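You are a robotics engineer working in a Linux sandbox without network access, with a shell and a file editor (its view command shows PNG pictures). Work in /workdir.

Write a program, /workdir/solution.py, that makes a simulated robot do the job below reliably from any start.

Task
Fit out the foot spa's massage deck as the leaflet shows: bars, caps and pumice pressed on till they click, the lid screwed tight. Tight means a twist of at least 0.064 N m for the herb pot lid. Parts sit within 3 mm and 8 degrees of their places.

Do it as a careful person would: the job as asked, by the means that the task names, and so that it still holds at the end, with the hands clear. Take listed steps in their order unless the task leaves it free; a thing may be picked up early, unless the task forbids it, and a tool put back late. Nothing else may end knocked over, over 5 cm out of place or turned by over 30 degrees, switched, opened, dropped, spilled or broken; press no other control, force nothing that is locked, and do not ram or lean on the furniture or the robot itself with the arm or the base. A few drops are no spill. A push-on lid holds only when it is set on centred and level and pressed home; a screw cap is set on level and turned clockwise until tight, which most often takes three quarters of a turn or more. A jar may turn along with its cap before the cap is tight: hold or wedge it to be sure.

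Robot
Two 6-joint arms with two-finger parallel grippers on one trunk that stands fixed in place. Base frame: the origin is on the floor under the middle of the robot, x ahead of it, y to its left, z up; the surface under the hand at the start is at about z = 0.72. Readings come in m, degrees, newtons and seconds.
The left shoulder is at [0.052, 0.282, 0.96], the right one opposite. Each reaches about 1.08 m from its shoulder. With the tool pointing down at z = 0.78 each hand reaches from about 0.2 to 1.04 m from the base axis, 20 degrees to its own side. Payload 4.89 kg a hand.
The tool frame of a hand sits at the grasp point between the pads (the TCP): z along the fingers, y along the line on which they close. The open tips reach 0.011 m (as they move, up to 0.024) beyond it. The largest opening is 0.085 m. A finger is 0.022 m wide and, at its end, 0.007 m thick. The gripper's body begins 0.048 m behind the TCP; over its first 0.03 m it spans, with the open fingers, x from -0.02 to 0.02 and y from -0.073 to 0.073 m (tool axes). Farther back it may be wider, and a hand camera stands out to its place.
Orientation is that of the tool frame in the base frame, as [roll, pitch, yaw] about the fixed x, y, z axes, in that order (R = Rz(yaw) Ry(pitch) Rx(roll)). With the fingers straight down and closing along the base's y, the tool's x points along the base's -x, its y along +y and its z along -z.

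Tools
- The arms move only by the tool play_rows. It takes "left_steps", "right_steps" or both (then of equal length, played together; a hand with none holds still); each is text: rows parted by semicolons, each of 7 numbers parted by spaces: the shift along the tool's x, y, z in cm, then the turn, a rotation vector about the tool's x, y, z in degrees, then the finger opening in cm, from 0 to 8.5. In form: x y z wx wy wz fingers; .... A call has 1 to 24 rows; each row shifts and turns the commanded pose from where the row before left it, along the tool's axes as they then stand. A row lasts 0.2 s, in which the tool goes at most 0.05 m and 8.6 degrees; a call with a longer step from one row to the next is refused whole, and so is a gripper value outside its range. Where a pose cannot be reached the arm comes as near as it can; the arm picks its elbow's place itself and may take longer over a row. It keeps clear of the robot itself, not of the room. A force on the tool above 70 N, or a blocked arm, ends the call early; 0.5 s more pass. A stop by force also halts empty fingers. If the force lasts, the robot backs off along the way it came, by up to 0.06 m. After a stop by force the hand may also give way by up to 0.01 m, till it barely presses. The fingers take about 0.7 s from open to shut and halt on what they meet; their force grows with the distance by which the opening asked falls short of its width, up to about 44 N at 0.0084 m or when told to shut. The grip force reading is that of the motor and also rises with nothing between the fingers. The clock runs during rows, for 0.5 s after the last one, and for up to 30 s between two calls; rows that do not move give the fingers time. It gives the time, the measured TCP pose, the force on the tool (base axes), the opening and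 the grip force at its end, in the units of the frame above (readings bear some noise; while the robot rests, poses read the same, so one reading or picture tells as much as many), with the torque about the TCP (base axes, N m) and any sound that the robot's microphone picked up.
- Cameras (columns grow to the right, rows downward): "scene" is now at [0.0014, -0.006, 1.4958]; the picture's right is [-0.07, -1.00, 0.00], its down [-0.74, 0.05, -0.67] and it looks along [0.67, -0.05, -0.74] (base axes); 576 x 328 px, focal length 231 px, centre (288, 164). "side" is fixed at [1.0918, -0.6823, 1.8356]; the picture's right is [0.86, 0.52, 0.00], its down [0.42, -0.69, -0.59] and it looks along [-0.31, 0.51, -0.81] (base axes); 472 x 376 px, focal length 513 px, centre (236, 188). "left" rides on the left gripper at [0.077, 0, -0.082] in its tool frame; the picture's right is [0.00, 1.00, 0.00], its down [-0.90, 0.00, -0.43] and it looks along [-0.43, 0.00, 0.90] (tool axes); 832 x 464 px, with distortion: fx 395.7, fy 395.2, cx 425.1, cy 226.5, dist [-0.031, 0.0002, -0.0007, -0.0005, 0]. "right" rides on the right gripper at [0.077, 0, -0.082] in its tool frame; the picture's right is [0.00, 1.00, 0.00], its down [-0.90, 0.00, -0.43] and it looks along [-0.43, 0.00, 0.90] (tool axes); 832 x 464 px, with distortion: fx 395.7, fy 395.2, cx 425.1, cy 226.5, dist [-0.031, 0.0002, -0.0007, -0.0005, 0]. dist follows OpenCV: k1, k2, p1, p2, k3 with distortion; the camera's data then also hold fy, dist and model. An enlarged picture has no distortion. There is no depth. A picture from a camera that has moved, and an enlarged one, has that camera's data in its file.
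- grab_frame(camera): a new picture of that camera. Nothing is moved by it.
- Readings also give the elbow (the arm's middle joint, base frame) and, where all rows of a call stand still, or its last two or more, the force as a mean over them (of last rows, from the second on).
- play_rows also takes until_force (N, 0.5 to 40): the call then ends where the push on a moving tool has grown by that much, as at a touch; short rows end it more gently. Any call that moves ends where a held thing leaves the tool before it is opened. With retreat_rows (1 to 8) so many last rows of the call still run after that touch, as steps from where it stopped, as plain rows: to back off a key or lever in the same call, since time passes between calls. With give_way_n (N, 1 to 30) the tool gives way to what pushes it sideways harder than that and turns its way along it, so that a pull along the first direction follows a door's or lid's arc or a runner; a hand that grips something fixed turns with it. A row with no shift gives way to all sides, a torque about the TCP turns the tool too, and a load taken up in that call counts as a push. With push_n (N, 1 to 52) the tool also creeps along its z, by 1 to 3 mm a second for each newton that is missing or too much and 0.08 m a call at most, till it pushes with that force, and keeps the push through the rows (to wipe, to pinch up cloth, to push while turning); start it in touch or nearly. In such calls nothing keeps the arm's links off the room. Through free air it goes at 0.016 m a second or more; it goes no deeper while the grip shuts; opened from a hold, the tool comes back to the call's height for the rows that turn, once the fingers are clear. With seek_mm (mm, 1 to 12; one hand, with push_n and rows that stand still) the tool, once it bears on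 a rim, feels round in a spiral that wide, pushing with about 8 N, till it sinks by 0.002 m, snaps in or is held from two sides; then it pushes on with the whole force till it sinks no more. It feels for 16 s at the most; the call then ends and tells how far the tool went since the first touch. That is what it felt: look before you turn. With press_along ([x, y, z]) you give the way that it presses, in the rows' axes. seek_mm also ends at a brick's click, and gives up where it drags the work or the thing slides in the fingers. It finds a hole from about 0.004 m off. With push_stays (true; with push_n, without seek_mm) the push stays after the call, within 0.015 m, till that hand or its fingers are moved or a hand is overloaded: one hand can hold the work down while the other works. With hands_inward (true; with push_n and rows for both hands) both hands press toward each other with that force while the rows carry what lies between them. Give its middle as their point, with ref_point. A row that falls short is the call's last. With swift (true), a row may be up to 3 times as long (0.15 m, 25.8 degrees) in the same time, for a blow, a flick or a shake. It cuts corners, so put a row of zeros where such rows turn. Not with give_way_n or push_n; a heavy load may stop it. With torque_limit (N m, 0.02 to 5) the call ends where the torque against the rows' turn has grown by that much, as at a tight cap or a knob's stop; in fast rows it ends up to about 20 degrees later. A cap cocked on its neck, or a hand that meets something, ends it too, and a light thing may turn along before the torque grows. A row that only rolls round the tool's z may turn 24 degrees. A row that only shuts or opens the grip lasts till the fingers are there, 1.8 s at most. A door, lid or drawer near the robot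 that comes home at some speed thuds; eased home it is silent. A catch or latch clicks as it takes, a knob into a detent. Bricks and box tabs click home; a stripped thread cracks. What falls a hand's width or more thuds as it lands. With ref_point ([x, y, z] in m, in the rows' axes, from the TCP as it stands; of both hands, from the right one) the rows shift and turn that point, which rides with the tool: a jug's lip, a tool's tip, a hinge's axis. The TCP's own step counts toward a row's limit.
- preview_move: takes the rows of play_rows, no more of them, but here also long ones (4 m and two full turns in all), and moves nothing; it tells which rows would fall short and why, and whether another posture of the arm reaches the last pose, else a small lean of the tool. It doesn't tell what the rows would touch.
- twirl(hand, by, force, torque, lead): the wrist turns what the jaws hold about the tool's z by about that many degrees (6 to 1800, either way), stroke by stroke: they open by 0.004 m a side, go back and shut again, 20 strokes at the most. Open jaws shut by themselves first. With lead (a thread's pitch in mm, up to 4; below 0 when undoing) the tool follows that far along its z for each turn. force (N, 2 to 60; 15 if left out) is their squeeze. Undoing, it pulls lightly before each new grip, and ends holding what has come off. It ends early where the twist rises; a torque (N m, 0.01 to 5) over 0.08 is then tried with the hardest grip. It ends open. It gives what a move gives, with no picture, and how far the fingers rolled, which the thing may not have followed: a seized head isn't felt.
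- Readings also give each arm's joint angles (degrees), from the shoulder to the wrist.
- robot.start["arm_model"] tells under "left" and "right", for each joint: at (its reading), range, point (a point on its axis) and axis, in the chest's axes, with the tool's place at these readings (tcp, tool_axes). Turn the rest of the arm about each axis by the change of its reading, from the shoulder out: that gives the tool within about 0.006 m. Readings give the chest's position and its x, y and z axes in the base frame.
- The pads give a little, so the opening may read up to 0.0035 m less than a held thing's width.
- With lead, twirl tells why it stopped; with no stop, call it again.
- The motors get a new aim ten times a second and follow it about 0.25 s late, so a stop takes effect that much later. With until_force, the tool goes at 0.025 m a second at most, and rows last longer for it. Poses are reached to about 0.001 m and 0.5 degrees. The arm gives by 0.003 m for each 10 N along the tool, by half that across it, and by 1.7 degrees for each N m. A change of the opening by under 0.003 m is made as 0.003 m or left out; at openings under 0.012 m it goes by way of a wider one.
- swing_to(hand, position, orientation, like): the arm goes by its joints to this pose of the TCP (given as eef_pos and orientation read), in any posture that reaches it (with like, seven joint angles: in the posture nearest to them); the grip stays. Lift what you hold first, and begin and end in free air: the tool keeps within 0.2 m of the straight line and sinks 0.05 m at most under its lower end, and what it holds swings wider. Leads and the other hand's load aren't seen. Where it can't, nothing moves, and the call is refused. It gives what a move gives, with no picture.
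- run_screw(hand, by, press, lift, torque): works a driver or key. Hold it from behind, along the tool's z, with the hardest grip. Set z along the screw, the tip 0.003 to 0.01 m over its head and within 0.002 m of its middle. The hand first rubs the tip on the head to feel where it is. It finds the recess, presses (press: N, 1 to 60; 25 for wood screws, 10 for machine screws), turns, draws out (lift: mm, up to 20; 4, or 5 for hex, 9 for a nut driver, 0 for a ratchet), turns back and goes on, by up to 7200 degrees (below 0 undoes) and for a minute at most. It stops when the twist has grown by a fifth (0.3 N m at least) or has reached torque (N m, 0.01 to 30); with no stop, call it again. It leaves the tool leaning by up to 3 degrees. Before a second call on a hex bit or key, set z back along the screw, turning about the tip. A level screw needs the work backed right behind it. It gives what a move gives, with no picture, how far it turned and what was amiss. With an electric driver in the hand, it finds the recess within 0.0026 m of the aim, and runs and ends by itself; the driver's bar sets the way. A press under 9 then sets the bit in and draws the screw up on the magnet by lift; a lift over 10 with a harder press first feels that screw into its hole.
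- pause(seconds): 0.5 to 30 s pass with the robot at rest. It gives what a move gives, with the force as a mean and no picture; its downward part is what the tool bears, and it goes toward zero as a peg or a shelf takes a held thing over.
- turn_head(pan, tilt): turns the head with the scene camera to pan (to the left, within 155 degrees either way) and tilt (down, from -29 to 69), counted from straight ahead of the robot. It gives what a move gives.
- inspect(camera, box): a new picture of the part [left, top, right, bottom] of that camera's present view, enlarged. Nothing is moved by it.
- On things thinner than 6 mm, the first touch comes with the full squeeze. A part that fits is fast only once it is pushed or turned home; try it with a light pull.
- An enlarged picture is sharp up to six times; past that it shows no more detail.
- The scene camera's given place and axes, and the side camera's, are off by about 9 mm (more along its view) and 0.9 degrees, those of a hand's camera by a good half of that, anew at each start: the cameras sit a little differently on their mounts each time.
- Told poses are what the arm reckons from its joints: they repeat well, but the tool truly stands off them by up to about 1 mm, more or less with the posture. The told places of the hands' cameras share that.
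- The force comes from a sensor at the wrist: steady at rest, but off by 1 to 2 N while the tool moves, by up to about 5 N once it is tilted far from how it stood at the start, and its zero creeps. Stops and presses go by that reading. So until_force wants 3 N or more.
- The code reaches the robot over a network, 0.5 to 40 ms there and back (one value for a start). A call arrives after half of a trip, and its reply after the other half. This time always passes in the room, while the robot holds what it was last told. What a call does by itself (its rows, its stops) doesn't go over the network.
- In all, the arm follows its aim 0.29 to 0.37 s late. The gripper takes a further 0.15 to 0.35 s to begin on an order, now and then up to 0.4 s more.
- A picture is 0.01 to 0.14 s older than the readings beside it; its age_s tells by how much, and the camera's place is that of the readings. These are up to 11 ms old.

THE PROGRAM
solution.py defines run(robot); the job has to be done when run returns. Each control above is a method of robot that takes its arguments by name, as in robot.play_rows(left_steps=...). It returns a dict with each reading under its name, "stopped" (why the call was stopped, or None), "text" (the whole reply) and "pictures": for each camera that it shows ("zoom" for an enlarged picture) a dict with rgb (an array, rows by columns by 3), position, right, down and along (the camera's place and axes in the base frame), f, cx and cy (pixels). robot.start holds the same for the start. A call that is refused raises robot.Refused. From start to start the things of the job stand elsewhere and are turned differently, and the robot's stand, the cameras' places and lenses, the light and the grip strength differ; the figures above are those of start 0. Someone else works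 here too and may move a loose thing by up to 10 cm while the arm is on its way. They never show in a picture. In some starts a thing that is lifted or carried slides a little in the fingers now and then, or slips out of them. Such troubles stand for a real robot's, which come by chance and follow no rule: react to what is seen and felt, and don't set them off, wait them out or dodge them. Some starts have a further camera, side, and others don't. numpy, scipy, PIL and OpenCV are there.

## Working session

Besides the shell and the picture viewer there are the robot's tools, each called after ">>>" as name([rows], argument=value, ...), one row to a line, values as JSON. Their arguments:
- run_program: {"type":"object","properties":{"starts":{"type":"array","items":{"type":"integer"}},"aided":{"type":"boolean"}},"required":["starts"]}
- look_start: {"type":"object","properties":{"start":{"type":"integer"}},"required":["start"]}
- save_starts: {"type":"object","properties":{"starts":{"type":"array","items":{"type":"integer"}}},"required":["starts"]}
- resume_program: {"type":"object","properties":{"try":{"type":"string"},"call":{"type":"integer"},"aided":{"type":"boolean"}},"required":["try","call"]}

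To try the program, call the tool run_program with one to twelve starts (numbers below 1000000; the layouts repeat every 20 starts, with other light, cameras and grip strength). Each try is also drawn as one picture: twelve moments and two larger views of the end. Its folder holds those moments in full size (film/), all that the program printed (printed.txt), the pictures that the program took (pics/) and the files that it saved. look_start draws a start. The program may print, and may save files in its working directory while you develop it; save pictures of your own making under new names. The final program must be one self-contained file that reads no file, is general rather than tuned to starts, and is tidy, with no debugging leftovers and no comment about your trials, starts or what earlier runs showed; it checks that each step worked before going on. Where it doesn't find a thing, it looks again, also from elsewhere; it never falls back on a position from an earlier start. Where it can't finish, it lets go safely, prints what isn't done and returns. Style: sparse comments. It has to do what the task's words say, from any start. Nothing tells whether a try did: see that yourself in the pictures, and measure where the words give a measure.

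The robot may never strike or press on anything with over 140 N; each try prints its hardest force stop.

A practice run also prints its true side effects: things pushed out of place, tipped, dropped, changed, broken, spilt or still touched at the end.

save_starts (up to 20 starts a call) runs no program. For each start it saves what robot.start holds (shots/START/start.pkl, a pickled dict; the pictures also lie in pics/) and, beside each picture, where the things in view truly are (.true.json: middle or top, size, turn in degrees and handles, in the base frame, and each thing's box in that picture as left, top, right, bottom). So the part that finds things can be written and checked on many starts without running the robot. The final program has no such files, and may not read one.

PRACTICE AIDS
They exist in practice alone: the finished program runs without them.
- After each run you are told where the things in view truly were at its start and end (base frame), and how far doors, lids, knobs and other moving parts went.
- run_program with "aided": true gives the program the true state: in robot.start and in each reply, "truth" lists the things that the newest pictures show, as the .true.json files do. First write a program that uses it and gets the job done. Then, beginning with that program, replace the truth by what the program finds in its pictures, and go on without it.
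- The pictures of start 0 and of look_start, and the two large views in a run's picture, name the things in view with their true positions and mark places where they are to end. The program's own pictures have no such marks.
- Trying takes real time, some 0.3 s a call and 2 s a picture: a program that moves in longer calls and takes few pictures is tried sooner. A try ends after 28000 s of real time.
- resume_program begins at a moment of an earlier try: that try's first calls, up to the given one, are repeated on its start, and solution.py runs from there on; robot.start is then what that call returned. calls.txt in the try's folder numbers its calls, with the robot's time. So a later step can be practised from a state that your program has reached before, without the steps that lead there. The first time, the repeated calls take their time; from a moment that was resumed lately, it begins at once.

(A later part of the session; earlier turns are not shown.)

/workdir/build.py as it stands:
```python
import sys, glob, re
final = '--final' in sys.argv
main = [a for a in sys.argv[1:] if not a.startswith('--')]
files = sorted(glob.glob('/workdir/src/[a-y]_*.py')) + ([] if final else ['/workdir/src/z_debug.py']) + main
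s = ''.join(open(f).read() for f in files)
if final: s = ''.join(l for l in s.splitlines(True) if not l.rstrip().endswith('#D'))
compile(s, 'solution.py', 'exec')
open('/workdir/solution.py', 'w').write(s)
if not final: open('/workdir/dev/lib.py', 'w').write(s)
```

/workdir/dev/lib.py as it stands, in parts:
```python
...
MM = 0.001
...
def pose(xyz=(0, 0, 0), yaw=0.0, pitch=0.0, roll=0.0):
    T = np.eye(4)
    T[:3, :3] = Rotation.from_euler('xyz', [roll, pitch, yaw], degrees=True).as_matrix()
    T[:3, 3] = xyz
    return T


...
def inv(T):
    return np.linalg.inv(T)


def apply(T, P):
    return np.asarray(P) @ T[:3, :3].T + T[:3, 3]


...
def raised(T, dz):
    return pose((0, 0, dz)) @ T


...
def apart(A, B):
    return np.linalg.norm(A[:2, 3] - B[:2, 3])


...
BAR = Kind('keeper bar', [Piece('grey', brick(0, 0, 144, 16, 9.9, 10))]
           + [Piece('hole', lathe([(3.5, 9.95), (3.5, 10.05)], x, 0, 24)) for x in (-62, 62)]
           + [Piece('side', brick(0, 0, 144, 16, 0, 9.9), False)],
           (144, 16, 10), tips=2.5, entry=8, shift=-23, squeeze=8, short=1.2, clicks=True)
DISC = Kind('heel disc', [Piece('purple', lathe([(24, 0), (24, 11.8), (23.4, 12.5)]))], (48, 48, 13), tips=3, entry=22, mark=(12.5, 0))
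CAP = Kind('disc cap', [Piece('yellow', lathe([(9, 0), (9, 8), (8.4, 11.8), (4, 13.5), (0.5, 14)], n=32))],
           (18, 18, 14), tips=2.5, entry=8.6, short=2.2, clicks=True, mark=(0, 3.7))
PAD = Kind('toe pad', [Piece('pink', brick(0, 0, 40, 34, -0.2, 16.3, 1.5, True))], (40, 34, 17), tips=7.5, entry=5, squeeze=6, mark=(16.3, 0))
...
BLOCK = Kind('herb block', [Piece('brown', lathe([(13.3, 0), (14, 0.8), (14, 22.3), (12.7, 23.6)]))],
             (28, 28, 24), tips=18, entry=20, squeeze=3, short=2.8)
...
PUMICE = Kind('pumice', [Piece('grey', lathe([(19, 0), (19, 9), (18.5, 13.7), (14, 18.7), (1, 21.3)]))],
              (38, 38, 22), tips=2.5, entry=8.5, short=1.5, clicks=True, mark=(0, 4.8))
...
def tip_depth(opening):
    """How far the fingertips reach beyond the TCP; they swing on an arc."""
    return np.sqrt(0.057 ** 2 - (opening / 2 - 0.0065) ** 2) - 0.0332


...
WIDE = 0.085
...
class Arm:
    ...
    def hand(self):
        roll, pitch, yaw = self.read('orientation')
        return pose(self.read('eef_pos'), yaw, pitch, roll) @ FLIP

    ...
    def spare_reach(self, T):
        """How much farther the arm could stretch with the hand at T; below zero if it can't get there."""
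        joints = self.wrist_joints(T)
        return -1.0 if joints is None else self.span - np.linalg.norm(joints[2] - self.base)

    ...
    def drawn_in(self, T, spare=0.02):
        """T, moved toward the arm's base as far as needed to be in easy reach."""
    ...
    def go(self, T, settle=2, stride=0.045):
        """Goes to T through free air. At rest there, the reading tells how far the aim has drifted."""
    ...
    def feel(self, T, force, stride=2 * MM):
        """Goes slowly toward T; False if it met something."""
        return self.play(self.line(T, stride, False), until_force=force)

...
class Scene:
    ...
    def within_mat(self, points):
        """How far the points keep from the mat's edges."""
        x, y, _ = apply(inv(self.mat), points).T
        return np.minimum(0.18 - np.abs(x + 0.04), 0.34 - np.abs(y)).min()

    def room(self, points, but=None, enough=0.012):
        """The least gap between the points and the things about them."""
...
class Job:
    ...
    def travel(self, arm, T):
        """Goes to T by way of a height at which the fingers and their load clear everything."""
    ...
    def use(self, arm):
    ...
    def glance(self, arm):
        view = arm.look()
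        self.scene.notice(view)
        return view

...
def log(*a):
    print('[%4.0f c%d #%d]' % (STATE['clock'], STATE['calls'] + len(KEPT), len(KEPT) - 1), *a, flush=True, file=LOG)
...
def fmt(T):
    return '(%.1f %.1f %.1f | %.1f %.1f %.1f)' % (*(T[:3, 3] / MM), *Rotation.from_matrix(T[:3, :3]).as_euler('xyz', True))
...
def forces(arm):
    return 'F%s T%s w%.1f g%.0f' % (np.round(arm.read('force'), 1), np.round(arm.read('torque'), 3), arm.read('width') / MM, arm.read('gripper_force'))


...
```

View /workdir/pics/a1.png

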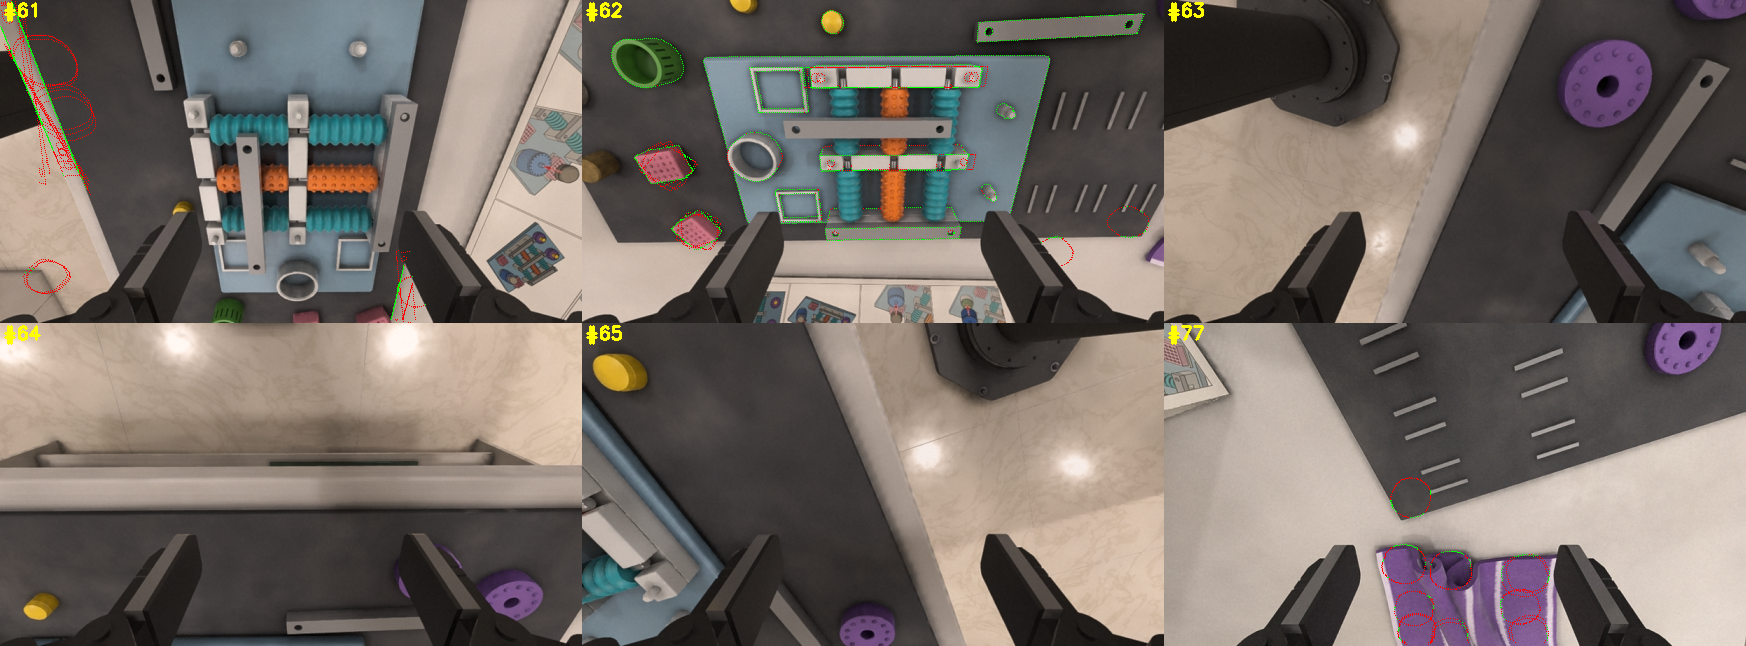

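View /workdir/pics/a2.png

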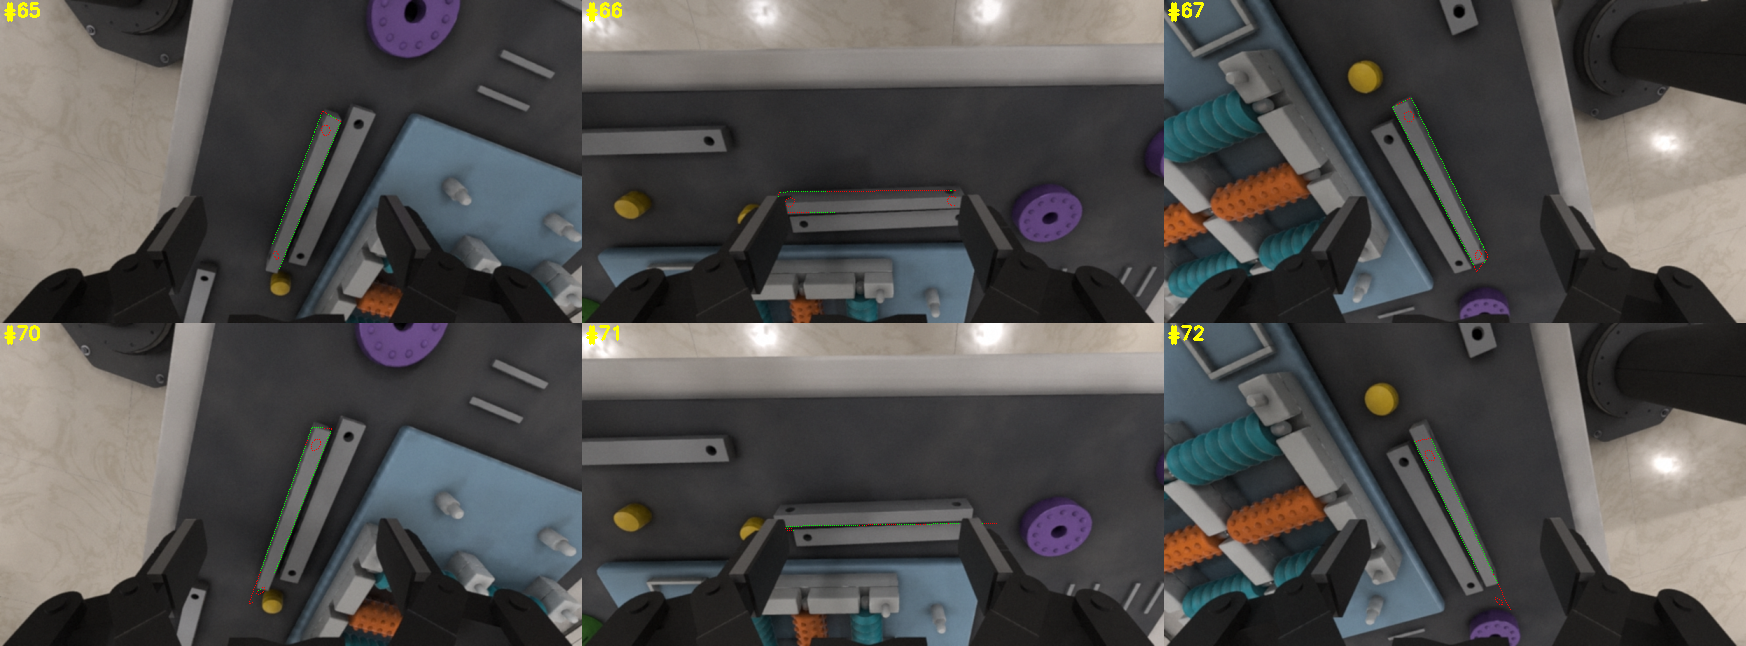

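```bash
cd /workdir && ls runs | tr '\n' ' '; echo; for d in runs/0*_start*; do if [ -f $d/log.txt ]; then awk -v d=$d '/== /{last=$0} /left the tool|slid in|slipped out/{if (prev !~ /left the tool/) print d, substr(last,1,110), "||", substr($0,1,75)} {prev=$0}' $d/log.txt; fi; done | sed 's/runs\///' | cut -c1-230
```

```text
003_start0 004_start0 005_start0 006_start0 007_start0 007_start11 007_start12 007_start5 008_start0 009_start0 009_start11 009_start5 010_start21 010_start22 010_start23 010_start24 010_start25 010_start26 010_start27 010_start28 011_start20 011_start29 011_start30 011_start31 011_start32 011_start33 011_start34 011_start35 012_start1 012_start2 012_start3 012_start4 013_start1 014_start1 015_start1 015_start2 015_start3 015_start4 015_start6 015_start7 
010_start23 [ 218 c114 #31] == left keeper bar (455.9 15.0 728.7 | 0.0 0.0 91.3) -> (80.0 0.0 38.6 | 0.0 0.0 90.0) 0 || [ 241 c125 #34] SETBACK the keeper bar has slid in the fingers
010_start23 [ 218 c114 #31] == left keeper bar (455.9 15.0 728.7 | 0.0 0.0 91.3) -> (80.0 0.0 38.6 | 0.0 0.0 90.0) 0 || Setback: the keeper bar has slid in the fingers.
010_start23 [ 261 c134 #35] == left keeper bar (402.7 15.5 728.7 | 0.0 0.0 90.8) -> (80.0 0.0 38.6 | 0.0 0.0 90.0) 0 || [ 282 c145 #38] SETBACK the keeper bar has slid in the fingers
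010_start23 [ 261 c134 #35] == left keeper bar (402.7 15.5 728.7 | 0.0 0.0 90.8) -> (80.0 0.0 38.6 | 0.0 0.0 90.0) 0 || Setback: the keeper bar has slid in the fingers.
010_start24 [  46 c18 #7] == left studded roller (604.2 153.2 728.8 | 0.0 0.0 -0.4) -> (40.0 0.0 18.2 | 0.0 0.0 0.0) 0 || [  70 c28 #10] SETBACK the studded roller has slid in the fingers
010_start24 [  46 c18 #7] == left studded roller (604.2 153.2 728.8 | 0.0 0.0 -0.4) -> (40.0 0.0 18.2 | 0.0 0.0 0.0) 0 || Setback: the studded roller has slid in the fingers.
010_start24 [  88 c37 #11] == left studded roller (604.1 153.7 728.8 | 0.0 0.0 -0.5) -> (40.0 0.0 18.2 | 0.0 0.0 0.0) 0 || [ 106 c47 #14] SETBACK the studded roller has slid in the fingers
010_start24 [  88 c37 #11] == left studded roller (604.1 153.7 728.8 | 0.0 0.0 -0.5) -> (40.0 0.0 18.2 | 0.0 0.0 0.0) 0 || Setback: the studded roller has slid in the fingers.
010_start24 [ 233 c118 #27] == left ribbed roller (605.1 93.8 728.8 | 0.0 0.0 0.1) -> (-40.0 -46.0 18.2 | 0.0 0.0 0.0) 0 || [ 250 c128 #30] SETBACK the ribbed roller has slid in the fingers
010_start24 [ 233 c118 #27] == left ribbed roller (605.1 93.8 728.8 | 0.0 0.0 0.1) -> (-40.0 -46.0 18.2 | 0.0 0.0 0.0) 0 || Setback: the ribbed roller has slid in the fingers.
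010_start24 [ 269 c137 #31] == left ribbed roller (603.1 93.5 728.8 | 0.0 0.0 0.1) -> (-40.0 -46.0 18.2 | 0.0 0.0 0.0) 0 || [ 285 c147 #34] SETBACK the ribbed roller has slid in the fingers
010_start24 [ 269 c137 #31] == left ribbed roller (603.1 93.5 728.8 | 0.0 0.0 0.1) -> (-40.0 -46.0 18.2 | 0.0 0.0 0.0) 0 || Setback: the ribbed roller has slid in the fingers.
010_start24 [ 302 c156 #35] == left ribbed roller (600.8 93.6 728.8 | 0.0 0.0 0.1) -> (-40.0 -46.0 18.2 | 0.0 0.0 0.0) 0 || [ 319 c166 #38] SETBACK the ribbed roller has slid in the fingers
010_start24 [ 302 c156 #35] == left ribbed roller (600.8 93.6 728.8 | 0.0 0.0 0.1) -> (-40.0 -46.0 18.2 | 0.0 0.0 0.0) 0 || Setback: the ribbed roller has slid in the fingers.
010_start24 [ 546 c297 #60] == left keeper bar (505.6 -85.3 728.8 | 0.0 0.0 -88.7) -> (80.0 0.0 38.6 | 0.0 0.0 90.0) 0 || [ 562 c307 #63] SETBACK the keeper bar has slid in the fingers
010_start24 [ 546 c297 #60] == left keeper bar (505.6 -85.3 728.8 | 0.0 0.0 -88.7) -> (80.0 0.0 38.6 | 0.0 0.0 90.0) 0 || Setback: the keeper bar has slid in the fingers.
010_start24 [ 576 c315 #64] == left keeper bar (504.1 -92.0 728.8 | 0.0 0.0 -88.5) -> (80.0 0.0 38.6 | 0.0 0.0 90.0) 0 || [ 592 c325 #67] SETBACK the keeper bar has slid in the fingers
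010_start24 [ 576 c315 #64] == left keeper bar (504.1 -92.0 728.8 | 0.0 0.0 -88.5) -> (80.0 0.0 38.6 | 0.0 0.0 90.0) 0 || Setback: the keeper bar has slid in the fingers.
010_start24 [ 610 c334 #68] == left keeper bar (451.6 -85.9 728.8 | 0.0 0.0 90.9) -> (80.0 0.0 38.6 | 0.0 0.0 90.0) 0 || [ 627 c344 #71] SETBACK the keeper bar has slid in the fingers
010_start24 [ 610 c334 #68] == left keeper bar (451.6 -85.9 728.8 | 0.0 0.0 90.9) -> (80.0 0.0 38.6 | 0.0 0.0 90.0) 0 || Setback: the keeper bar has slid in the fingers.
010_start24 [ 650 c354 #72] == left keeper bar (504.8 -87.6 728.8 | 0.0 0.0 -89.2) -> (80.0 0.0 38.6 | 0.0 0.0 90.0) 0 || [ 673 c365 #75] SETBACK the keeper bar has slid in the fingers
010_start24 [ 650 c354 #72] == left keeper bar (504.8 -87.6 728.8 | 0.0 0.0 -89.2) -> (80.0 0.0 38.6 | 0.0 0.0 90.0) 0 || Setback: the keeper bar has slid in the fingers.
010_start26 [ 542 c281 #64] == right toe pad (795.9 -366.4 728.8 | 0.0 0.0 122.9) -> (-66.0 -107.0 14.0 | 0.0 0.0 90.0) 0 || [ 560 c291 #67] SETBACK the toe pad has slid in the fingers
010_start26 [ 542 c281 #64] == right toe pad (795.9 -366.4 728.8 | 0.0 0.0 122.9) -> (-66.0 -107.0 14.0 | 0.0 0.0 90.0) 0 || Setback: the toe pad has slid in the fingers.
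010_start28 [  44 c18 #7] == left studded roller (764.8 135.3 728.7 | 0.0 0.0 -0.9) -> (40.0 0.0 18.2 | 0.0 0.0 0.0) 0 || [  65 c28 #10] SETBACK the studded roller has slid in the fingers
010_start28 [  44 c18 #7] == left studded roller (764.8 135.3 728.7 | 0.0 0.0 -0.9) -> (40.0 0.0 18.2 | 0.0 0.0 0.0) 0 || Setback: the studded roller has slid in the fingers.
010_start28 [  96 c45 #14] == left studded roller (599.2 412.4 722.0 | 0.0 0.0 13.6) -> (40.0 0.0 18.2 | 0.0 0.0 0.0) 0 || [ 114 c55 #17] SETBACK the studded roller has slid in the fingers
010_start28 [  96 c45 #14] == left studded roller (599.2 412.4 722.0 | 0.0 0.0 13.6) -> (40.0 0.0 18.2 | 0.0 0.0 0.0) 0 || Setback: the studded roller has slid in the fingers.
010_start28 [ 370 c199 #47] == left keeper bar (544.4 24.5 728.7 | 0.0 0.0 83.8) -> (80.0 0.0 38.6 | 0.0 0.0 90.0) 0 || [ 389 c209 #50] SETBACK the keeper bar has slid in the fingers
010_start28 [ 370 c199 #47] == left keeper bar (544.4 24.5 728.7 | 0.0 0.0 83.8) -> (80.0 0.0 38.6 | 0.0 0.0 90.0) 0 || Setback: the keeper bar has slid in the fingers.
010_start28 [ 469 c258 #55] == left keeper bar (505.9 -30.0 728.7 | 0.0 0.0 -89.6) -> (80.0 0.0 38.6 | 0.0 0.0 90.0) 0 || [ 485 c268 #58] SETBACK the keeper bar has slid in the fingers
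010_start28 [ 469 c258 #55] == left keeper bar (505.9 -30.0 728.7 | 0.0 0.0 -89.6) -> (80.0 0.0 38.6 | 0.0 0.0 90.0) 0 || Setback: the keeper bar has slid in the fingers.
011_start29 [ 160 c83 #23] == left ribbed roller (856.5 316.7 729.1 | 0.0 0.0 143.5) -> (-40.0 46.0 18.2 | 0.0 0.0 0.0) 0 || [ 174 c91 #25]    ~ stopped in row 7 (left hand): the held thing left the t
011_start29 [ 439 c237 #58] == left disc cap (605.0 -70.2 729.1 | 0.0 0.0 -0.0) -> (46.0 108.0 27.1 | 0.0 0.0 0.0) 0 || [ 450 c244 #60]    ~ stopped in row 3 (left hand): the held thing left the 
011_start30 [ 165 c82 #23] == left studded roller (865.4 134.9 728.7 | 0.0 0.0 -0.1) -> (40.0 0.0 18.2 | 0.0 0.0 0.0) 0 || [ 181 c92 #26] SETBACK the studded roller has slid in the fingers
011_start30 [ 274 c140 #37] == right keeper bar (656.1 14.3 728.8 | 0.0 0.0 91.3) -> (80.0 0.0 38.6 | 0.0 0.0 90.0) 0 || [ 290 c148 #39]    ~ stopped in row 7 (right hand): the held thing left the
011_start30 [ 388 c200 #49] == right keeper bar (602.8 -165.6 728.8 | 0.0 0.0 90.8) -> (-80.0 0.0 38.6 | 0.0 0.0 90.0) 0 || [ 402 c207 #51]    ~ stopped in row 3 (right hand): the held thing left the
011_start33 [ 138 c66 #19] == left ribbed roller (714.9 105.6 729.2 | 0.0 0.0 -0.0) -> (-40.0 46.0 18.2 | 0.0 0.0 0.0) 0 || [ 152 c73 #21]    ~ stopped in row 3 (left hand): the held thing left the t
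011_start33 [ 223 c112 #31] == left ribbed roller (604.6 -14.7 729.2 | 0.0 0.0 0.0) -> (40.0 -46.0 18.2 | 0.0 0.0 0.0) 0 || [ 236 c119 #33]    ~ stopped in row 3 (left hand): the held thing left the 
011_start33 [ 274 c142 #39] == left keeper bar (504.9 -133.9 729.2 | 0.0 0.0 91.4) -> (0.0 0.0 38.6 | 0.0 0.0 90.0) 0 || [ 289 c150 #41]    ~ stopped in row 6 (left hand): the held thing left the 
011_start33 [ 617 c325 #76] == right toe pad (759.5 -422.7 728.7 | 0.0 0.0 127.5) -> (-66.0 -107.0 14.0 | 0.0 0.0 90.0) 0 || [ 640 c336 #79] SETBACK the toe pad has slid in the fingers
012_start2 [ 221 c83 #19] == right left heel disc (564.7 -1.3 763.5 | 0.0 -30.0 24.0) w 48.1 wanted 60 -> (585.8 -0.8 741 || [ 241 c91 #19]    ~ stopped in row 1 (left hand): the held thing left the t
015_start1 [ 154 c73 #22] == left ribbed roller (864.9 245.2 729.0 | 0.0 0.0 0.1) -> (-40.0 -46.0 18.2 | 0.0 0.0 0.0) 0 || [ 170 c81 #24]    ~ stopped in row 9 (left hand): the held thing left the t
015_start2 [ 121 c55 #18] == left studded roller (704.8 103.6 728.3 | 0.0 0.0 0.2) -> (-40.0 0.0 18.2 | 0.0 0.0 0.0) 0 || [ 136 c63 #20]    ~ stopped in row 7 (left hand): the held thing left the t
015_start3 [ 415 c213 #55] == right keeper bar (401.7 15.0 728.7 | 0.0 0.0 91.0) -> (0.0 0.0 38.6 | 0.0 0.0 90.0) 0 || [ 429 c220 #57]    ~ stopped in row 3 (right hand): the held thing left the
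```

```bash
cd /workdir && cat src/a_geo.py; cat dev/t_exam.py dev/t_hover.py dev/t_right.py dev/show.py; nproc
```

```text
from itertools import product

import cv2
import numpy as np
from scipy.spatial import ConvexHull
from scipy.spatial.transform import Rotation

MM = 0.001


# ---------------------------------------------------------------- poses

def pose(xyz=(0, 0, 0), yaw=0.0, pitch=0.0, roll=0.0):
    T = np.eye(4)
    T[:3, :3] = Rotation.from_euler('xyz', [roll, pitch, yaw], degrees=True).as_matrix()
    T[:3, 3] = xyz
    return T


def twist(d):
    T = np.eye(4)
    T[:3, :3] = Rotation.from_rotvec(d[3:]).as_matrix()
    T[:3, 3] = d[:3]
    return T


def untwist(T):
    return np.r_[T[:3, 3], Rotation.from_matrix(T[:3, :3]).as_rotvec()]


def inv(T):
    return np.linalg.inv(T)


def apply(T, P):
    return np.asarray(P) @ T[:3, :3].T + T[:3, 3]


def yaw_of(T):
    return np.degrees(np.arctan2(T[1, 0], T[0, 0]))


def tilt_of(T):
    return np.degrees(np.arccos(np.clip(T[2, 2], -1, 1)))


def raised(T, dz):
    return pose((0, 0, dz)) @ T


def upright(T):
    return pose(T[:3, 3], yaw_of(T))


def apart(A, B):
    return np.linalg.norm(A[:2, 3] - B[:2, 3])


def wrap(a, period=360.0):
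    return (a + period / 2) % period - period / 2


def ramp(x, lo, hi):
    return np.clip((x - lo) / (hi - lo), 0, 1)


def spread(xyz, angles):
    """Standard deviations of a pose, from mm and degrees."""
    return np.r_[np.ones(3) * xyz * MM, np.radians(np.ones(3) * angles)]


# ---------------------------------------------------------------- shapes (given in mm)

class Piece:
    """A convex lump of one colour. Only outlines of traced pieces are looked for in pictures."""

    def __init__(self, colour, points, traced=True):
        self.colour, self.traced = colour, traced
        self.points = np.asarray(points, float) * MM
        self.low, self.high = self.points.min(0), self.points.max(0)
        self.planes = np.unique(ConvexHull(self.points).equations.round(7), axis=0)


def lathe(profile, x=0.0, y=0.0, n=48):
    a = np.arange(n) * 2 * np.pi / n
    return np.concatenate([np.c_[x + r * np.cos(a), y + r * np.sin(a), np.full(n, z)] for r, z in profile])


def along_x(profile):
    return lathe(profile, n=32)[:, [2, 0, 1]]


def brick(x, y, sx, sy, z0, z1, r=0.0, foot=False):
    """A box whose upright and top edges (with foot, also its lower ones) are rounded by r."""
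    arc = np.radians([0, 30, 60, 90])
    levels = [(r * np.cos(b), z1 - r + r * np.sin(b)) for b in arc]
    levels += [(r * np.cos(b), z0 + r - r * np.sin(b)) for b in arc] if foot else [(r, z0)]
    return np.array([[x + i * (sx / 2 - r + q * np.cos(a)), y + j * (sy / 2 - r + q * np.sin(a)), z]
                     for q, z in levels for i in (-1, 1) for j in (-1, 1) for a in arc])


# ---------------------------------------------------------------- pictures

# hue, hue tolerance, saturation from..to at which the colour begins, saturation at which it ends
COLOURS = dict(teal=(187, 12, .30, .50, 2), orange=(24, 10, .45, .65, 2), purple=(266, 22, .18, .32, 2),
               yellow=(48, 10, .50, .66, 2), pink=(345, 22, .16, .28, 2), green=(103, 30, .22, .40, 2),
               brown=(39, 12, .24, .40, .80), blue=(216, 12, .36, .50, 2), deck=(200, 25, .07, .18, .52))


def hsv(rgb):
    out = cv2.cvtColor(np.ascontiguousarray(rgb, np.float32), cv2.COLOR_RGB2HSV)
    return out[..., 0], out[..., 1] * out[..., 2] / (out[..., 2] + 4), out[..., 2]


def likeness(rgb, colour):
    h, s, _ = hsv(rgb)
    hue, tol, lo, hi, end = COLOURS[colour]
    return ramp(np.abs(wrap(h - hue)), 1.5 * tol, 0.7 * tol) * ramp(s, lo, hi) * ramp(s, end, end - .1)


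def contrast(inner, outer, colour):
    """How much the change from inner to outer looks like the rim of a thing of this colour, 0 to 1."""
    if colour in COLOURS:
        return likeness(inner, colour) - likeness(outer, colour)
    (_, si, vi), (_, so, vo) = hsv(inner), hsv(outer)
    step = np.log((vi + 8) / (vo + 8))
    if colour in ('hole', 'black'):
        return ramp(-step, .1, .7 if colour == 'hole' else 1.1)
    if colour == 'white':
        blue = [(c[..., 2] - c[..., 0]) / (c.max(-1) + 8) for c in (inner, outer)]
        return ramp(blue[1] - blue[0], .04, .25) * ramp(blue[0], .14, .06) * ramp(si, .3, .2)
    return ramp(si, .35, .22) * np.clip(np.maximum(step / .6, -step / .9) + np.maximum(so - si, 0) / .3, 0, 1)


# The hand frame is the tool frame with x and z reversed, so that z is up when the fingers point down.
FLIP = np.diag([-1.0, 1.0, -1.0, 1.0])
CAMERA = pose((-0.077, 0, 0.0813)) @ pose(pitch=-25.5) @ pose(yaw=90, roll=180)


class View:
    """A white-balanced picture with its camera; cam is the camera's pose (right, down, along)."""

    def __init__(self, picture, gains, mount):
        self.told = np.eye(4)
        axes = np.array([picture[k] for k in ('right', 'down', 'along')], float).T
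        self.told[:3, :3] = Rotation.from_matrix(axes).as_matrix()
        self.told[:3, 3] = picture['position']
        self.cam, self.hand = self.told @ mount, self.told @ inv(CAMERA)
        self.f, self.centre = float(picture['f']), np.array([picture['cx'], picture['cy']], float)
        self.rgb = cv2.GaussianBlur(picture['rgb'].astype(np.float32) * np.float32(gains), (0, 0), 0.7)
        self.size = np.array(self.rgb.shape[1::-1])
        self.gripper = []   # (shape, pose) of the fingers and of their load

    def project(self, P):
        q = (np.asarray(P) - self.cam[:3, 3]) @ self.cam[:3, :3]
        return q[..., :2] / np.maximum(q[..., 2:], 0.01) * self.f + self.centre - 0.5

    def rays(self, uv):
        q = (np.asarray(uv, float) + 0.5 - self.centre) / self.f
        return np.concatenate([q, np.ones_like(q[..., :1])], -1) @ self.cam[:3, :3].T

    def on_level(self, uv, z):
        d = self.rays(uv)
        return self.cam[:3, 3] + d * (z - self.cam[2, 3]) / np.minimum(d[..., 2:], -0.05)

    def depth(self, P):
        return (np.asarray(P) - self.cam[:3, 3]) @ self.cam[:3, 2]

    def inside(self, uv, margin=3):
        return ((uv > margin) & (uv < self.size - 1 - margin)).all(-1)

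    def sample(self, uv):
        uv = np.float32(uv)
        return cv2.remap(self.rgb, uv[..., 0], uv[..., 1], cv2.INTER_LINEAR, borderMode=cv2.BORDER_REPLICATE)

    def hit_depth(self, uv, piece, T):
        """Depth at which the rays through uv enter the piece; infinite for those that miss it."""
        out = np.full(len(uv), np.inf)
        corners = self.project(apply(T, piece.points))
        near = ((uv >= corners.min(0)) & (uv <= corners.max(0))).all(1)
        if near.any():
            eye = apply(inv(T), self.cam[:3, 3])
            rate = self.rays(uv[near]) @ T[:3, :3] @ piece.planes[:, :3].T
            t = -(piece.planes[:, :3] @ eye + piece.planes[:, 3]) / np.where(np.abs(rate) < 1e-9, 1e-9, rate)
            enter, leave = np.where(rate < 0, t, 0).max(1), np.where(rate >= 0, t, np.inf).min(1)
            out[near] = np.where(enter < leave, enter, np.inf)
        return out
import sys; sys.path.insert(0,'dev')
from t_hover import *
def exams(prefix):
    out=[]
    for run in sorted(glob.glob(f'runs/{prefix}*')):
        K=load(run)
        for l in open(run+'/log.txt'):
            m=re.match(r'\[ *\d+ c\d+ #(\d+)\] examine ([a-z ]+) (\(.*?\)) (\(.*?\)) (m.*?) (\(.*?\))',l)
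            if m:
                i=int(m.group(1)); kind=BY[m.group(2)]
                out.append(dict(run=run,K=K,ids=[i-2,i-1,i],kind=kind,about=P(m.group(3))[:3,3],mid=P(m.group(6)),label=None))
            m=re.match(r'.*LABEL [a-z ]+?(true up \[(.*)\]| up)$',l.strip())
            if m: out[-1]['label']=np.array(nums(m.group(2))) if m.group(2) else np.array([0,0,1.])
    return out
def crop(v,p,r,n=110):
    uv=v.project(p); h=r*v.f/v.depth(p); s=np.linspace(-h,h,n)
    return np.uint8(np.clip(v.sample(np.dstack(np.meshgrid(uv[0]+s,uv[1]+s))),0,255))[...,::-1].copy()
if __name__=='__main__':
    ims=[]
    for j,e in enumerate(exams(sys.argv[1])):
        row=[crop(view_of(e['K'][i]),e['mid'][:3,3],e['kind'].length*.75) for i in e['ids']]
        row=np.hstack(row); cv2.putText(row,'%d %s'%(j,'' if e['label'] is None else '%.0f'%e['label'][2]),(2,12),0,.45,(0,255,255),1); ims.append(row)
    mont(ims,'pics/m1.png',4)
import sys; sys.path.insert(0,'dev')
from leaf import *
import glob
BY={k.name:k for k in KINDS}
def nums(s): return [float(v) for v in re.findall(r'-?\d+\.?\d*',s)]
def P(s):
    v=nums(s); return pose(np.array(v[:3])*MM,v[5],v[4],v[3])
def events(prefix):
    out=[]
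    for run in sorted(glob.glob(f'runs/{prefix}*')):
        K=load(run); cur=None
        for l in open(run+'/log.txt'):
            m=re.match(r'\[ *\d+ c\d+ #(\d+)\] +(.*)',l)
            if not m: continue
            i,t=int(m.group(1)),m.group(2)
            m=re.match(r'== (left|right) ([a-z ]+) (\(.*?\)) -> (\(.*?\))',t)
            if m: cur=dict(run=run,K=K,st=run.split('start')[1],side=m.group(1),kind=BY[m.group(2)],seat=P(m.group(4)),gaps=[]); out.append(cur)
            elif t.startswith('== shift'): cur={'gaps':[]}
            elif cur is None: continue
            elif t.startswith('look'): cur['above']=i; cur['look']=P(t[:t.index(')')]); cur['turn']=nums(t[t.index(')'):])[1]
            elif t.startswith('around'): cur['around']=i
            elif t.startswith('load'): cur['load']=P(t)
            elif t.startswith('held'): cur['hover']=i; cur['heldline']=t
            elif t.startswith('deck m'): cur['shift']=P(t[t.index('at seat'):]); cur['deck']=P(t[t.index('('):t.index(')')])
            elif t.startswith('gap'): cur['gaps'].append(nums(t)[:6])
            elif t.startswith('seated'): cur['seated']=i
            elif t.startswith('SETBACK'): cur.setdefault('setback',t[8:])
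    return out
def scene_of(k):
    deck,loose,fitted=pickle.loads(k['ctx']); s=Scene(); s.deck=s.mat=deck
    s.loose=[Part(BY[n],T) for n,T in loose]; s.fitted=[(BY[n],T) for n,T in fitted]; return s
def edge_strength(view,world,normals):
    uv=view.project(world)
    a=np.log(view.sample(uv-1.0*normals)+10)-np.log(view.sample(uv+1.0*normals)+10)
    d=np.linalg.norm(a,axis=-1)
    return d/(d+0.25)
if __name__=='__main__':
    for e in events('010'):
        if not e['gaps'] or e['gaps'][0][2]>8 and e['kind'] is BAR: continue
        if e['kind'].name.split()[-1] not in sys.argv[1:]: continue
        k=e['K'][e['hover']]; v=view_of(k); s=scene_of(k)
        others=s.things()[1:]+[(gripper_shape(k['width']),v.hand),(e['kind'].shape,v.hand@e['load'])]
        D=e['deck']; pts,nrm,col,_=outline(v,DECK,D,others,4); W=apply(D,pts)
        S=(D@e['seat'])[:3,3]; near=np.linalg.norm(W-S,axis=1)<0.11; W,nrm=W[near],nrm[near]
        g=np.arange(-2.5,2.6,.25); X,Y,Z=np.meshgrid(g,g,np.arange(-1.5,1.6,.25),indexing='ij')
        off=np.c_[X.ravel(),Y.ravel(),Z.ravel()]*MM
        sc=edge_strength(v,W[None]+(off@v.hand[:3,:3].T)[:,None],nrm).mean(1)
        b=sc.argmax(); z0=np.where(np.abs(off[:,2])<1e-6,sc,0).argmax(); c=np.linalg.norm(off,axis=1).argmin()
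        print('%s%s %-8s yaw%4.0f n%3d best %s %.2f  z0 %s %.2f  now %.2f | %s'%(e['st'],e['side'][0],e['kind'].name[:8],yaw_of(v.hand),len(W),(off[b]/MM).round(2),sc[b],(off[z0,:2]/MM).round(2),sc[z0],sc[c],' '.join('%.1f,%.1f%s'%(g[3],g[4],'*' if g[2]<2 else '') for g in e['gaps'])))
import sys; sys.path.insert(0,'dev')
from t_hover import *
import lib, time
K=load('runs/011_start29'); st=pickle.load(open('shots/9/start.pkl','rb'))
class R:
    start=st
    class Refused(Exception): pass
for idx in (8,62):
  for name in ('disc cap','pumice','toe pad','lid','herb basket','heel disc','ribbed roller','keeper bar'):
    for rot in ((0,0,180),(0,90,0),(0,-90,0),(80,90,0),(30,20,0)):
        job=Job(R); job.scene=scene_of(K[idx]); job.busy=job.arms[1]
        part=next((p for p in job.scene.loose if p.kind.name==name),None)
        if part is None or (part.kind.length>.06 and rot!=(30,20,0)): continue
        T=part.pose@part.kind.middle@pose((0,0,0),*rot)@inv(part.kind.middle); part.pose=raised(T,job.scene.level-apply(T,part.kind.points)[:,2].min()); part.sure=False
        out={}
        job.use=lambda a:None; job.travel=lambda a,H:out.update(H=H,arm=a); job.close_on=lambda a,p,held,w:out.update(held=held,w=w); job.put_down=lambda a,H:out.update(P=H)
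        lib.log=lambda *a:None; t=time.time()
        try: job.set_right(part)
        except Setback as e: print(name,rot,e); continue
        print(idx,name,rot,out['arm'].side,fmt(out['H']),'%.0f'%(out['w']/MM),'->',fmt(out['P']),'tilt %.0f'%tilt_of(out['P']@out['held']),'%.1fs'%(time.time()-t))
import sys; sys.path.insert(0,'dev')
from leaf import *
import glob
def show(run,ids,out='pics/m1.png',cols=2,scale=1.0,marks=True,crop=None):
    run=glob.glob(f'runs/{run}*')[0] if not run.startswith('runs') else run
    K=load(run); ims=[]
    for i in ids:
        k=K[i]; im=cv2.imread(k['file']); 
        if crop: im=im[crop[1]:crop[3],crop[0]:crop[2]]
        im=cv2.resize(im,None,fx=scale,fy=scale,interpolation=cv2.INTER_CUBIC if scale>1 else cv2.INTER_AREA)
        if marks:
            for uv,g in k.get('marks',[]):
                for u,o in zip(np.float32(uv),g):
                    u=(u-(crop[:2] if crop else 0)+.5)*scale-.5
                    if np.isfinite(u).all(): cv2.circle(im,(int(round(u[0])),int(round(u[1]))),0,(0,255,0) if o else (0,0,255),1 if scale<1.5 else 2)
        cv2.putText(im,'#%d'%i,(3,16),0,.6,(0,255,255),2); ims.append(im)
    mont(ims,out,cols); return K
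if __name__=='__main__':
    import argparse
    p=argparse.ArgumentParser(); p.add_argument('run'); p.add_argument('ids',type=int,nargs='+'); p.add_argument('-c',type=int,default=2); p.add_argument('-s',type=float,default=1.0)
    p.add_argument('-n',action='store_true'); p.add_argument('-v',action='store_true'); p.add_argument('-b',type=int,nargs=4); a=p.parse_args()
    K=show(a.run,a.ids,cols=a.c,scale=a.s,marks=not a.n,crop=a.b)
    if a.v:
        for i in a.ids: print(i,*K[i].get('notes',[]),sep='\n  ')
2
```

```bash
cd /workdir && grep -h "== shift" runs/01[01]_start*/log.txt | cut -c1-120 | head -20; cat > dev/p_drag.py <<'EOF'


def fit_out(self):
    for arm in self.arms: self.use(arm)
    scene = self.scene
    for kind, force in ((CAP, 4), (BAR, 4), (DISC, 4), (BLOCK, 4), (PAD, 4), (PUMICE, 4)):
        part = next((p for p in scene.loose if p.kind is kind), None)
        if part is None: log('none', kind.name); continue
        arm = max(self.arms, key=lambda a: min(a.spare_reach(raised(part.pose, 0.1)), 0.05) + 0.01 * (a is self.busy))
        self.use(arm)
        ways = [pose(yaw=h)[:3, 0] for h in range(0, 360, 30)]
        way = max(ways, key=lambda w: min(scene.room(apply(part.pose, kind.points) + w * 0.02, part, 0.03), scene.within_mat(apply(part.pose, kind.points) + w * 0.02)))
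        H = pose(apply(part.pose, (0, 0, kind.height + tip_depth(0))))
        arm.asked = 0.0
        before = part.pose
        self.travel(arm, raised(H, 0.012))
        arm.feel(raised(H, -0.004), force, 1.5 * MM)
        log('touch', kind.name, fmt(inv(H) @ arm.hand()), forces(arm))
        arm.feel(pose(way * 0.02) @ arm.aim, 15)
        log('dragged', fmt(inv(H) @ arm.hand()), forces(arm))
        arm.asked = WIDE
        arm.asked = 0.0
        arm.go(raised(arm.aim, 0.06), 0)
        arm.asked = WIDE
        arm.go(arm.drawn_in(arm.aim @ pose((0.0, 0, 0.02))))
        self.glance(arm)
        now = min((p for p in scene.loose if p.kind is kind), key=lambda p: apart(p.pose, before), default=None)
        log('MOVED', kind.name, np.round(way * 20, 1), None if now is None else np.round((now.pose - before)[:3, 3] / MM, 1))
Job.fit_out = fit_out
EOF
python3 build.py dev/p_drag.py
```

```text
[ 194 c98 #27] == shift left ribbed roller 13.4 (807.9 164.4 727.7 | 0.0 0.0 123.5) (0.0 0.0 29.4 | 0.0 0.0 0.0) -> (765
[ 147 c70 #20] == shift left ribbed roller 14.0 (864.8 95.3 728.4 | 0.0 0.0 -0.0) (0.0 0.0 29.4 | 0.0 0.0 0.0) -> (755.3
[ 221 c105 #28] == shift left ribbed roller 14.0 (865.3 155.3 728.4 | 0.0 0.0 -0.1) (0.0 0.0 29.4 | 0.0 0.0 0.0) -> (755
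[ 296 c140 #36] == shift left studded roller 13.7 (864.8 35.9 728.4 | 0.0 0.0 -0.4) (0.0 0.0 29.4 | 0.0 0.0 0.0) -> (755
```

>>> run_program(starts=[3])

```text
start 3: the program ran to its end; ended at 144 s after 64 calls; force stops 0; side effects: none; picture: runs/016_start3/film.png
truly, at the start (base frame, m): ribbed roller middle [0.665, 0.255, 0.741], turned -90.0 degrees; studded roller middle [0.692, 0.137, 0.741], turned -84.0 degrees; ribbed roller middle [0.665, 0.195, 0.741], turned -90.0 degrees; ribbed roller middle [0.555, 0.195, 0.741], turned -90.0 degrees; studded roller middle [0.555, 0.255, 0.741], turned -90.0 degrees; ribbed roller middle [0.555, 0.135, 0.741], turned -90.0 degrees; heel disc middle [0.476, 0.223, 0.734], turned -83.0 degrees; toe pad middle [0.522, -0.343, 0.736], turned -148.0 degrees; heel disc middle [0.435, 0.155, 0.734], turned -89.0 degrees; toe pad middle [0.681, -0.347, 0.736], turned 7.0 degrees; herb basket middle [0.679, -0.268, 0.743], turned -151.0 degrees; pressed herb block middle [0.617, -0.336, 0.74], turned 109.0 degrees; keeper bar middle [0.455, 0.015, 0.733], turned -89.0 degrees; keeper bar middle [0.402, 0.015, 0.733], turned -89.0 degrees; keeper bar middle [0.402, -0.165, 0.733], turned -89.0 degrees; disc cap middle [0.449, -0.135, 0.735], turned -161.0 degrees
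truly, at the end (base frame, m): ribbed roller middle [0.665, 0.255, 0.741], turned -90.0 degrees; studded roller middle [0.692, 0.137, 0.741], turned -84.0 degrees; ribbed roller middle [0.665, 0.195, 0.741], turned -90.0 degrees; ribbed roller middle [0.555, 0.195, 0.741], turned -90.0 degrees; studded roller middle [0.555, 0.255, 0.741], turned -90.0 degrees; ribbed roller middle [0.555, 0.135, 0.741], turned -90.0 degrees; heel disc middle [0.476, 0.223, 0.734], turned -83.0 degrees; toe pad middle [0.522, -0.343, 0.736], turned -148.0 degrees; heel disc middle [0.435, 0.155, 0.734], turned -89.0 degrees; toe pad middle [0.681, -0.347, 0.736], turned 7.0 degrees; herb basket middle [0.679, -0.268, 0.743], turned -151.0 degrees; pressed herb block middle [0.617, -0.336, 0.74], turned 109.0 degrees; keeper bar middle [0.455, 0.015, 0.733], turned -89.0 degrees; keeper bar middle [0.402, 0.015, 0.733], turned -89.0 degrees; keeper bar middle [0.402, -0.165, 0.733], turned -89.0 degrees; disc cap middle [0.449, -0.135, 0.735], turned -161.0 degrees
Not fitted: studded roller, ribbed roller, ribbed roller, studded roller, ribbed roller, ribbed roller, keeper bar, keeper bar, keeper bar, heel disc, heel disc, disc cap, disc cap, toe pad, toe pad, herb basket, herb block, lid, pumice
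```

```bash
cd /workdir; cut -c1-200 runs/016_start3/log.txt
```

```text
[  18 c9 #3] right mount (-0.4 -1.7 -5.1 | -0.0 0.5 -1.0) deck (594.8 -50.1 728.6 | -0.0 -0.0 0.1) 0.78
[  44 c18 #7] left mount (-1.1 1.4 -1.8 | -0.3 0.0 0.4) deck (594.2 -51.1 728.0 | -0.0 0.0 -0.0) 0.76
[  57 c21 #7]    ~ stopped in row 10 (left hand): touch
[  57 c21 #7] touch disc cap (0.1 0.2 0.0 | -0.0 -0.2 0.2) F[0.  0.2 1.5] T[0.02 0.04 0.01] w0.0 g27
[  60 c22 #7] dragged (-0.2 -19.2 -0.1 | -0.0 -0.2 0.2) F[0.4 1.  0.4] T[-0.18  0.08  0.02] w0.0 g27
[  63 c25 #8] MOVED disc cap [ -0. -20.   0.] [0.4 0.6 0. ]
[  71 c28 #8]    ~ stopped in row 11 (left hand): touch
[  71 c28 #8] touch keeper bar (0.5 -0.5 -0.1 | 0.2 0.1 0.0) F[-0.6  1.2  3.5] T[-0.11 -0.08 -0.01] w0.0 g27
[  74 c29 #8] dragged (0.4 20.2 -0.1 | 0.2 0.1 0.0) F[ 0.3 -0.2  0.3] T[0.02 0.02 0.04] w0.0 g28
[  77 c32 #9] MOVED keeper bar [ 0. 20.  0.] [-0.4  0.8 -0. ]
[  85 c35 #9]    ~ stopped in row 11 (left hand): touch
[  85 c35 #9] touch heel disc (-0.3 0.3 0.1 | -0.1 0.0 -0.1) F[-0.1  0.1  1.4] T[-0.04  0.02  0.01] w0.0 g28
[  88 c36 #9] dragged (-17.4 10.6 0.3 | -0.2 -0.1 -0.1) F[0.4 0.5 0.3] T[-0.06  0.06  0.02] w0.0 g28
[  90 c39 #10] MOVED heel disc [-17.3  10.    0. ] [ 0.6 -0.7  0. ]
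[ 100 c42 #11]   survey m0.86 s0.97 r0.09 (594.7 -50.1 728.6 | 0.0 -0.0 0.2)
[ 108 c45 #11]    ~ stopped in row 11 (right hand): touch
[ 108 c45 #11] touch herb block (0.3 0.1 -0.1 | -0.1 0.1 0.1) F[ 0.4 -0.3  0.7] T[0.04 0.01 0.02] w0.0 g25
[ 111 c46 #11] dragged (0.5 19.1 0.0 | -0.1 0.1 0.1) F[-0.2 -0.4 -0.8] T[ 0.04 -0.02  0.  ] w0.0 g28
[ 114 c49 #12] MOVED herb block [ 0. 20.  0.] [ 0.4  1.  -0. ]
[ 121 c52 #12]    ~ stopped in row 11 (right hand): touch
[ 121 c52 #12] touch toe pad (-0.1 0.2 -0.4 | -0.0 -0.1 -0.2) F[-0.1  0.   0.7] T[-0.01  0.01  0.01] w0.0 g24
[ 124 c53 #12] dragged (17.6 10.7 -0.4 | -0.0 -0.1 -0.2) F[-0.7 -0.2 -0.8] T[ 0.02 -0.11  0.01] w0.0 g28
[ 127 c56 #13] MOVED toe pad [17.3 10.   0. ] [ 0.4  0.3 -0. ]
[ 134 c59 #13]    ~ stopped in row 11 (right hand): touch
[ 134 c59 #13] touch pumice (0.7 -0.4 -0.8 | -0.1 0.2 -0.2) F[-0.8  0.1  0.8] T[-0.02 -0.14  0.01] w0.0 g28
[ 137 c60 #13] dragged (0.8 19.6 -0.7 | -0.1 0.2 -0.2) F[ 0.7  0.2 -0.2] T[-0.03  0.09 -0.01] w0.0 g28
[ 140 c63 #14] MOVED pumice [ 0. 20.  0.] [ 0.5  0.8 -0. ]
```

```bash
cd /workdir && sed -i 's/        arm.feel(pose(way \* 0.02) @ arm.aim, 15)/        arm.play([arm.aim] * 3 + arm.line(pose(way * 0.02) @ arm.aim, 2 * MM, False), push_n=5); arm.aim = arm.hand()/' dev/p_drag.py && python3 build.py dev/p_drag.py
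```

```text
(no output)
```

>>> run_program(starts=[3])

```text
start 3: the program ran to its end; ended at 151 s after 66 calls; force stops 0; side effects: none; picture: runs/017_start3/film.png
truly, at the start (base frame, m): ribbed roller middle [0.665, 0.255, 0.741], turned -90.0 degrees; studded roller middle [0.692, 0.137, 0.741], turned -84.0 degrees; ribbed roller middle [0.665, 0.195, 0.741], turned -90.0 degrees; ribbed roller middle [0.555, 0.195, 0.741], turned -90.0 degrees; studded roller middle [0.555, 0.255, 0.741], turned -90.0 degrees; ribbed roller middle [0.555, 0.135, 0.741], turned -90.0 degrees; heel disc middle [0.476, 0.223, 0.734], turned -83.0 degrees; toe pad middle [0.522, -0.343, 0.736], turned -148.0 degrees; heel disc middle [0.435, 0.155, 0.734], turned -89.0 degrees; toe pad middle [0.681, -0.347, 0.736], turned 7.0 degrees; herb basket middle [0.679, -0.268, 0.743], turned -151.0 degrees; pressed herb block middle [0.617, -0.336, 0.74], turned 109.0 degrees; keeper bar middle [0.455, 0.015, 0.733], turned -89.0 degrees; keeper bar middle [0.402, 0.015, 0.733], turned -89.0 degrees; keeper bar middle [0.402, -0.165, 0.733], turned -89.0 degrees; disc cap middle [0.449, -0.135, 0.735], turned -161.0 degrees
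truly, at the end (base frame, m): ribbed roller middle [0.665, 0.255, 0.741], turned -90.0 degrees; studded roller middle [0.692, 0.137, 0.741], turned -84.0 degrees; ribbed roller middle [0.665, 0.195, 0.741], turned -90.0 degrees; ribbed roller middle [0.555, 0.195, 0.741], turned -90.0 degrees; studded roller middle [0.555, 0.255, 0.741], turned -90.0 degrees; ribbed roller middle [0.555, 0.135, 0.741], turned -90.0 degrees; heel disc middle [0.476, 0.223, 0.734], turned -83.0 degrees; toe pad middle [0.522, -0.343, 0.736], turned -148.0 degrees; heel disc middle [0.435, 0.155, 0.734], turned -89.0 degrees; toe pad middle [0.681, -0.347, 0.736], turned 7.0 degrees; herb basket middle [0.679, -0.268, 0.743], turned -151.0 degrees; pressed herb block middle [0.616, -0.337, 0.74], turned 109.0 degrees; keeper bar middle [0.455, 0.015, 0.733], turned -89.0 degrees; keeper bar middle [0.402, 0.015, 0.733], turned -89.0 degrees; keeper bar middle [0.402, -0.165, 0.733], turned -89.0 degrees; disc cap middle [0.449, -0.135, 0.735], turned -161.0 degrees
Not fitted: studded roller, ribbed roller, ribbed roller, studded roller, ribbed roller, ribbed roller, keeper bar, keeper bar, keeper bar, heel disc, heel disc, disc cap, disc cap, toe pad, toe pad, herb basket, herb block, lid, pumice
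```

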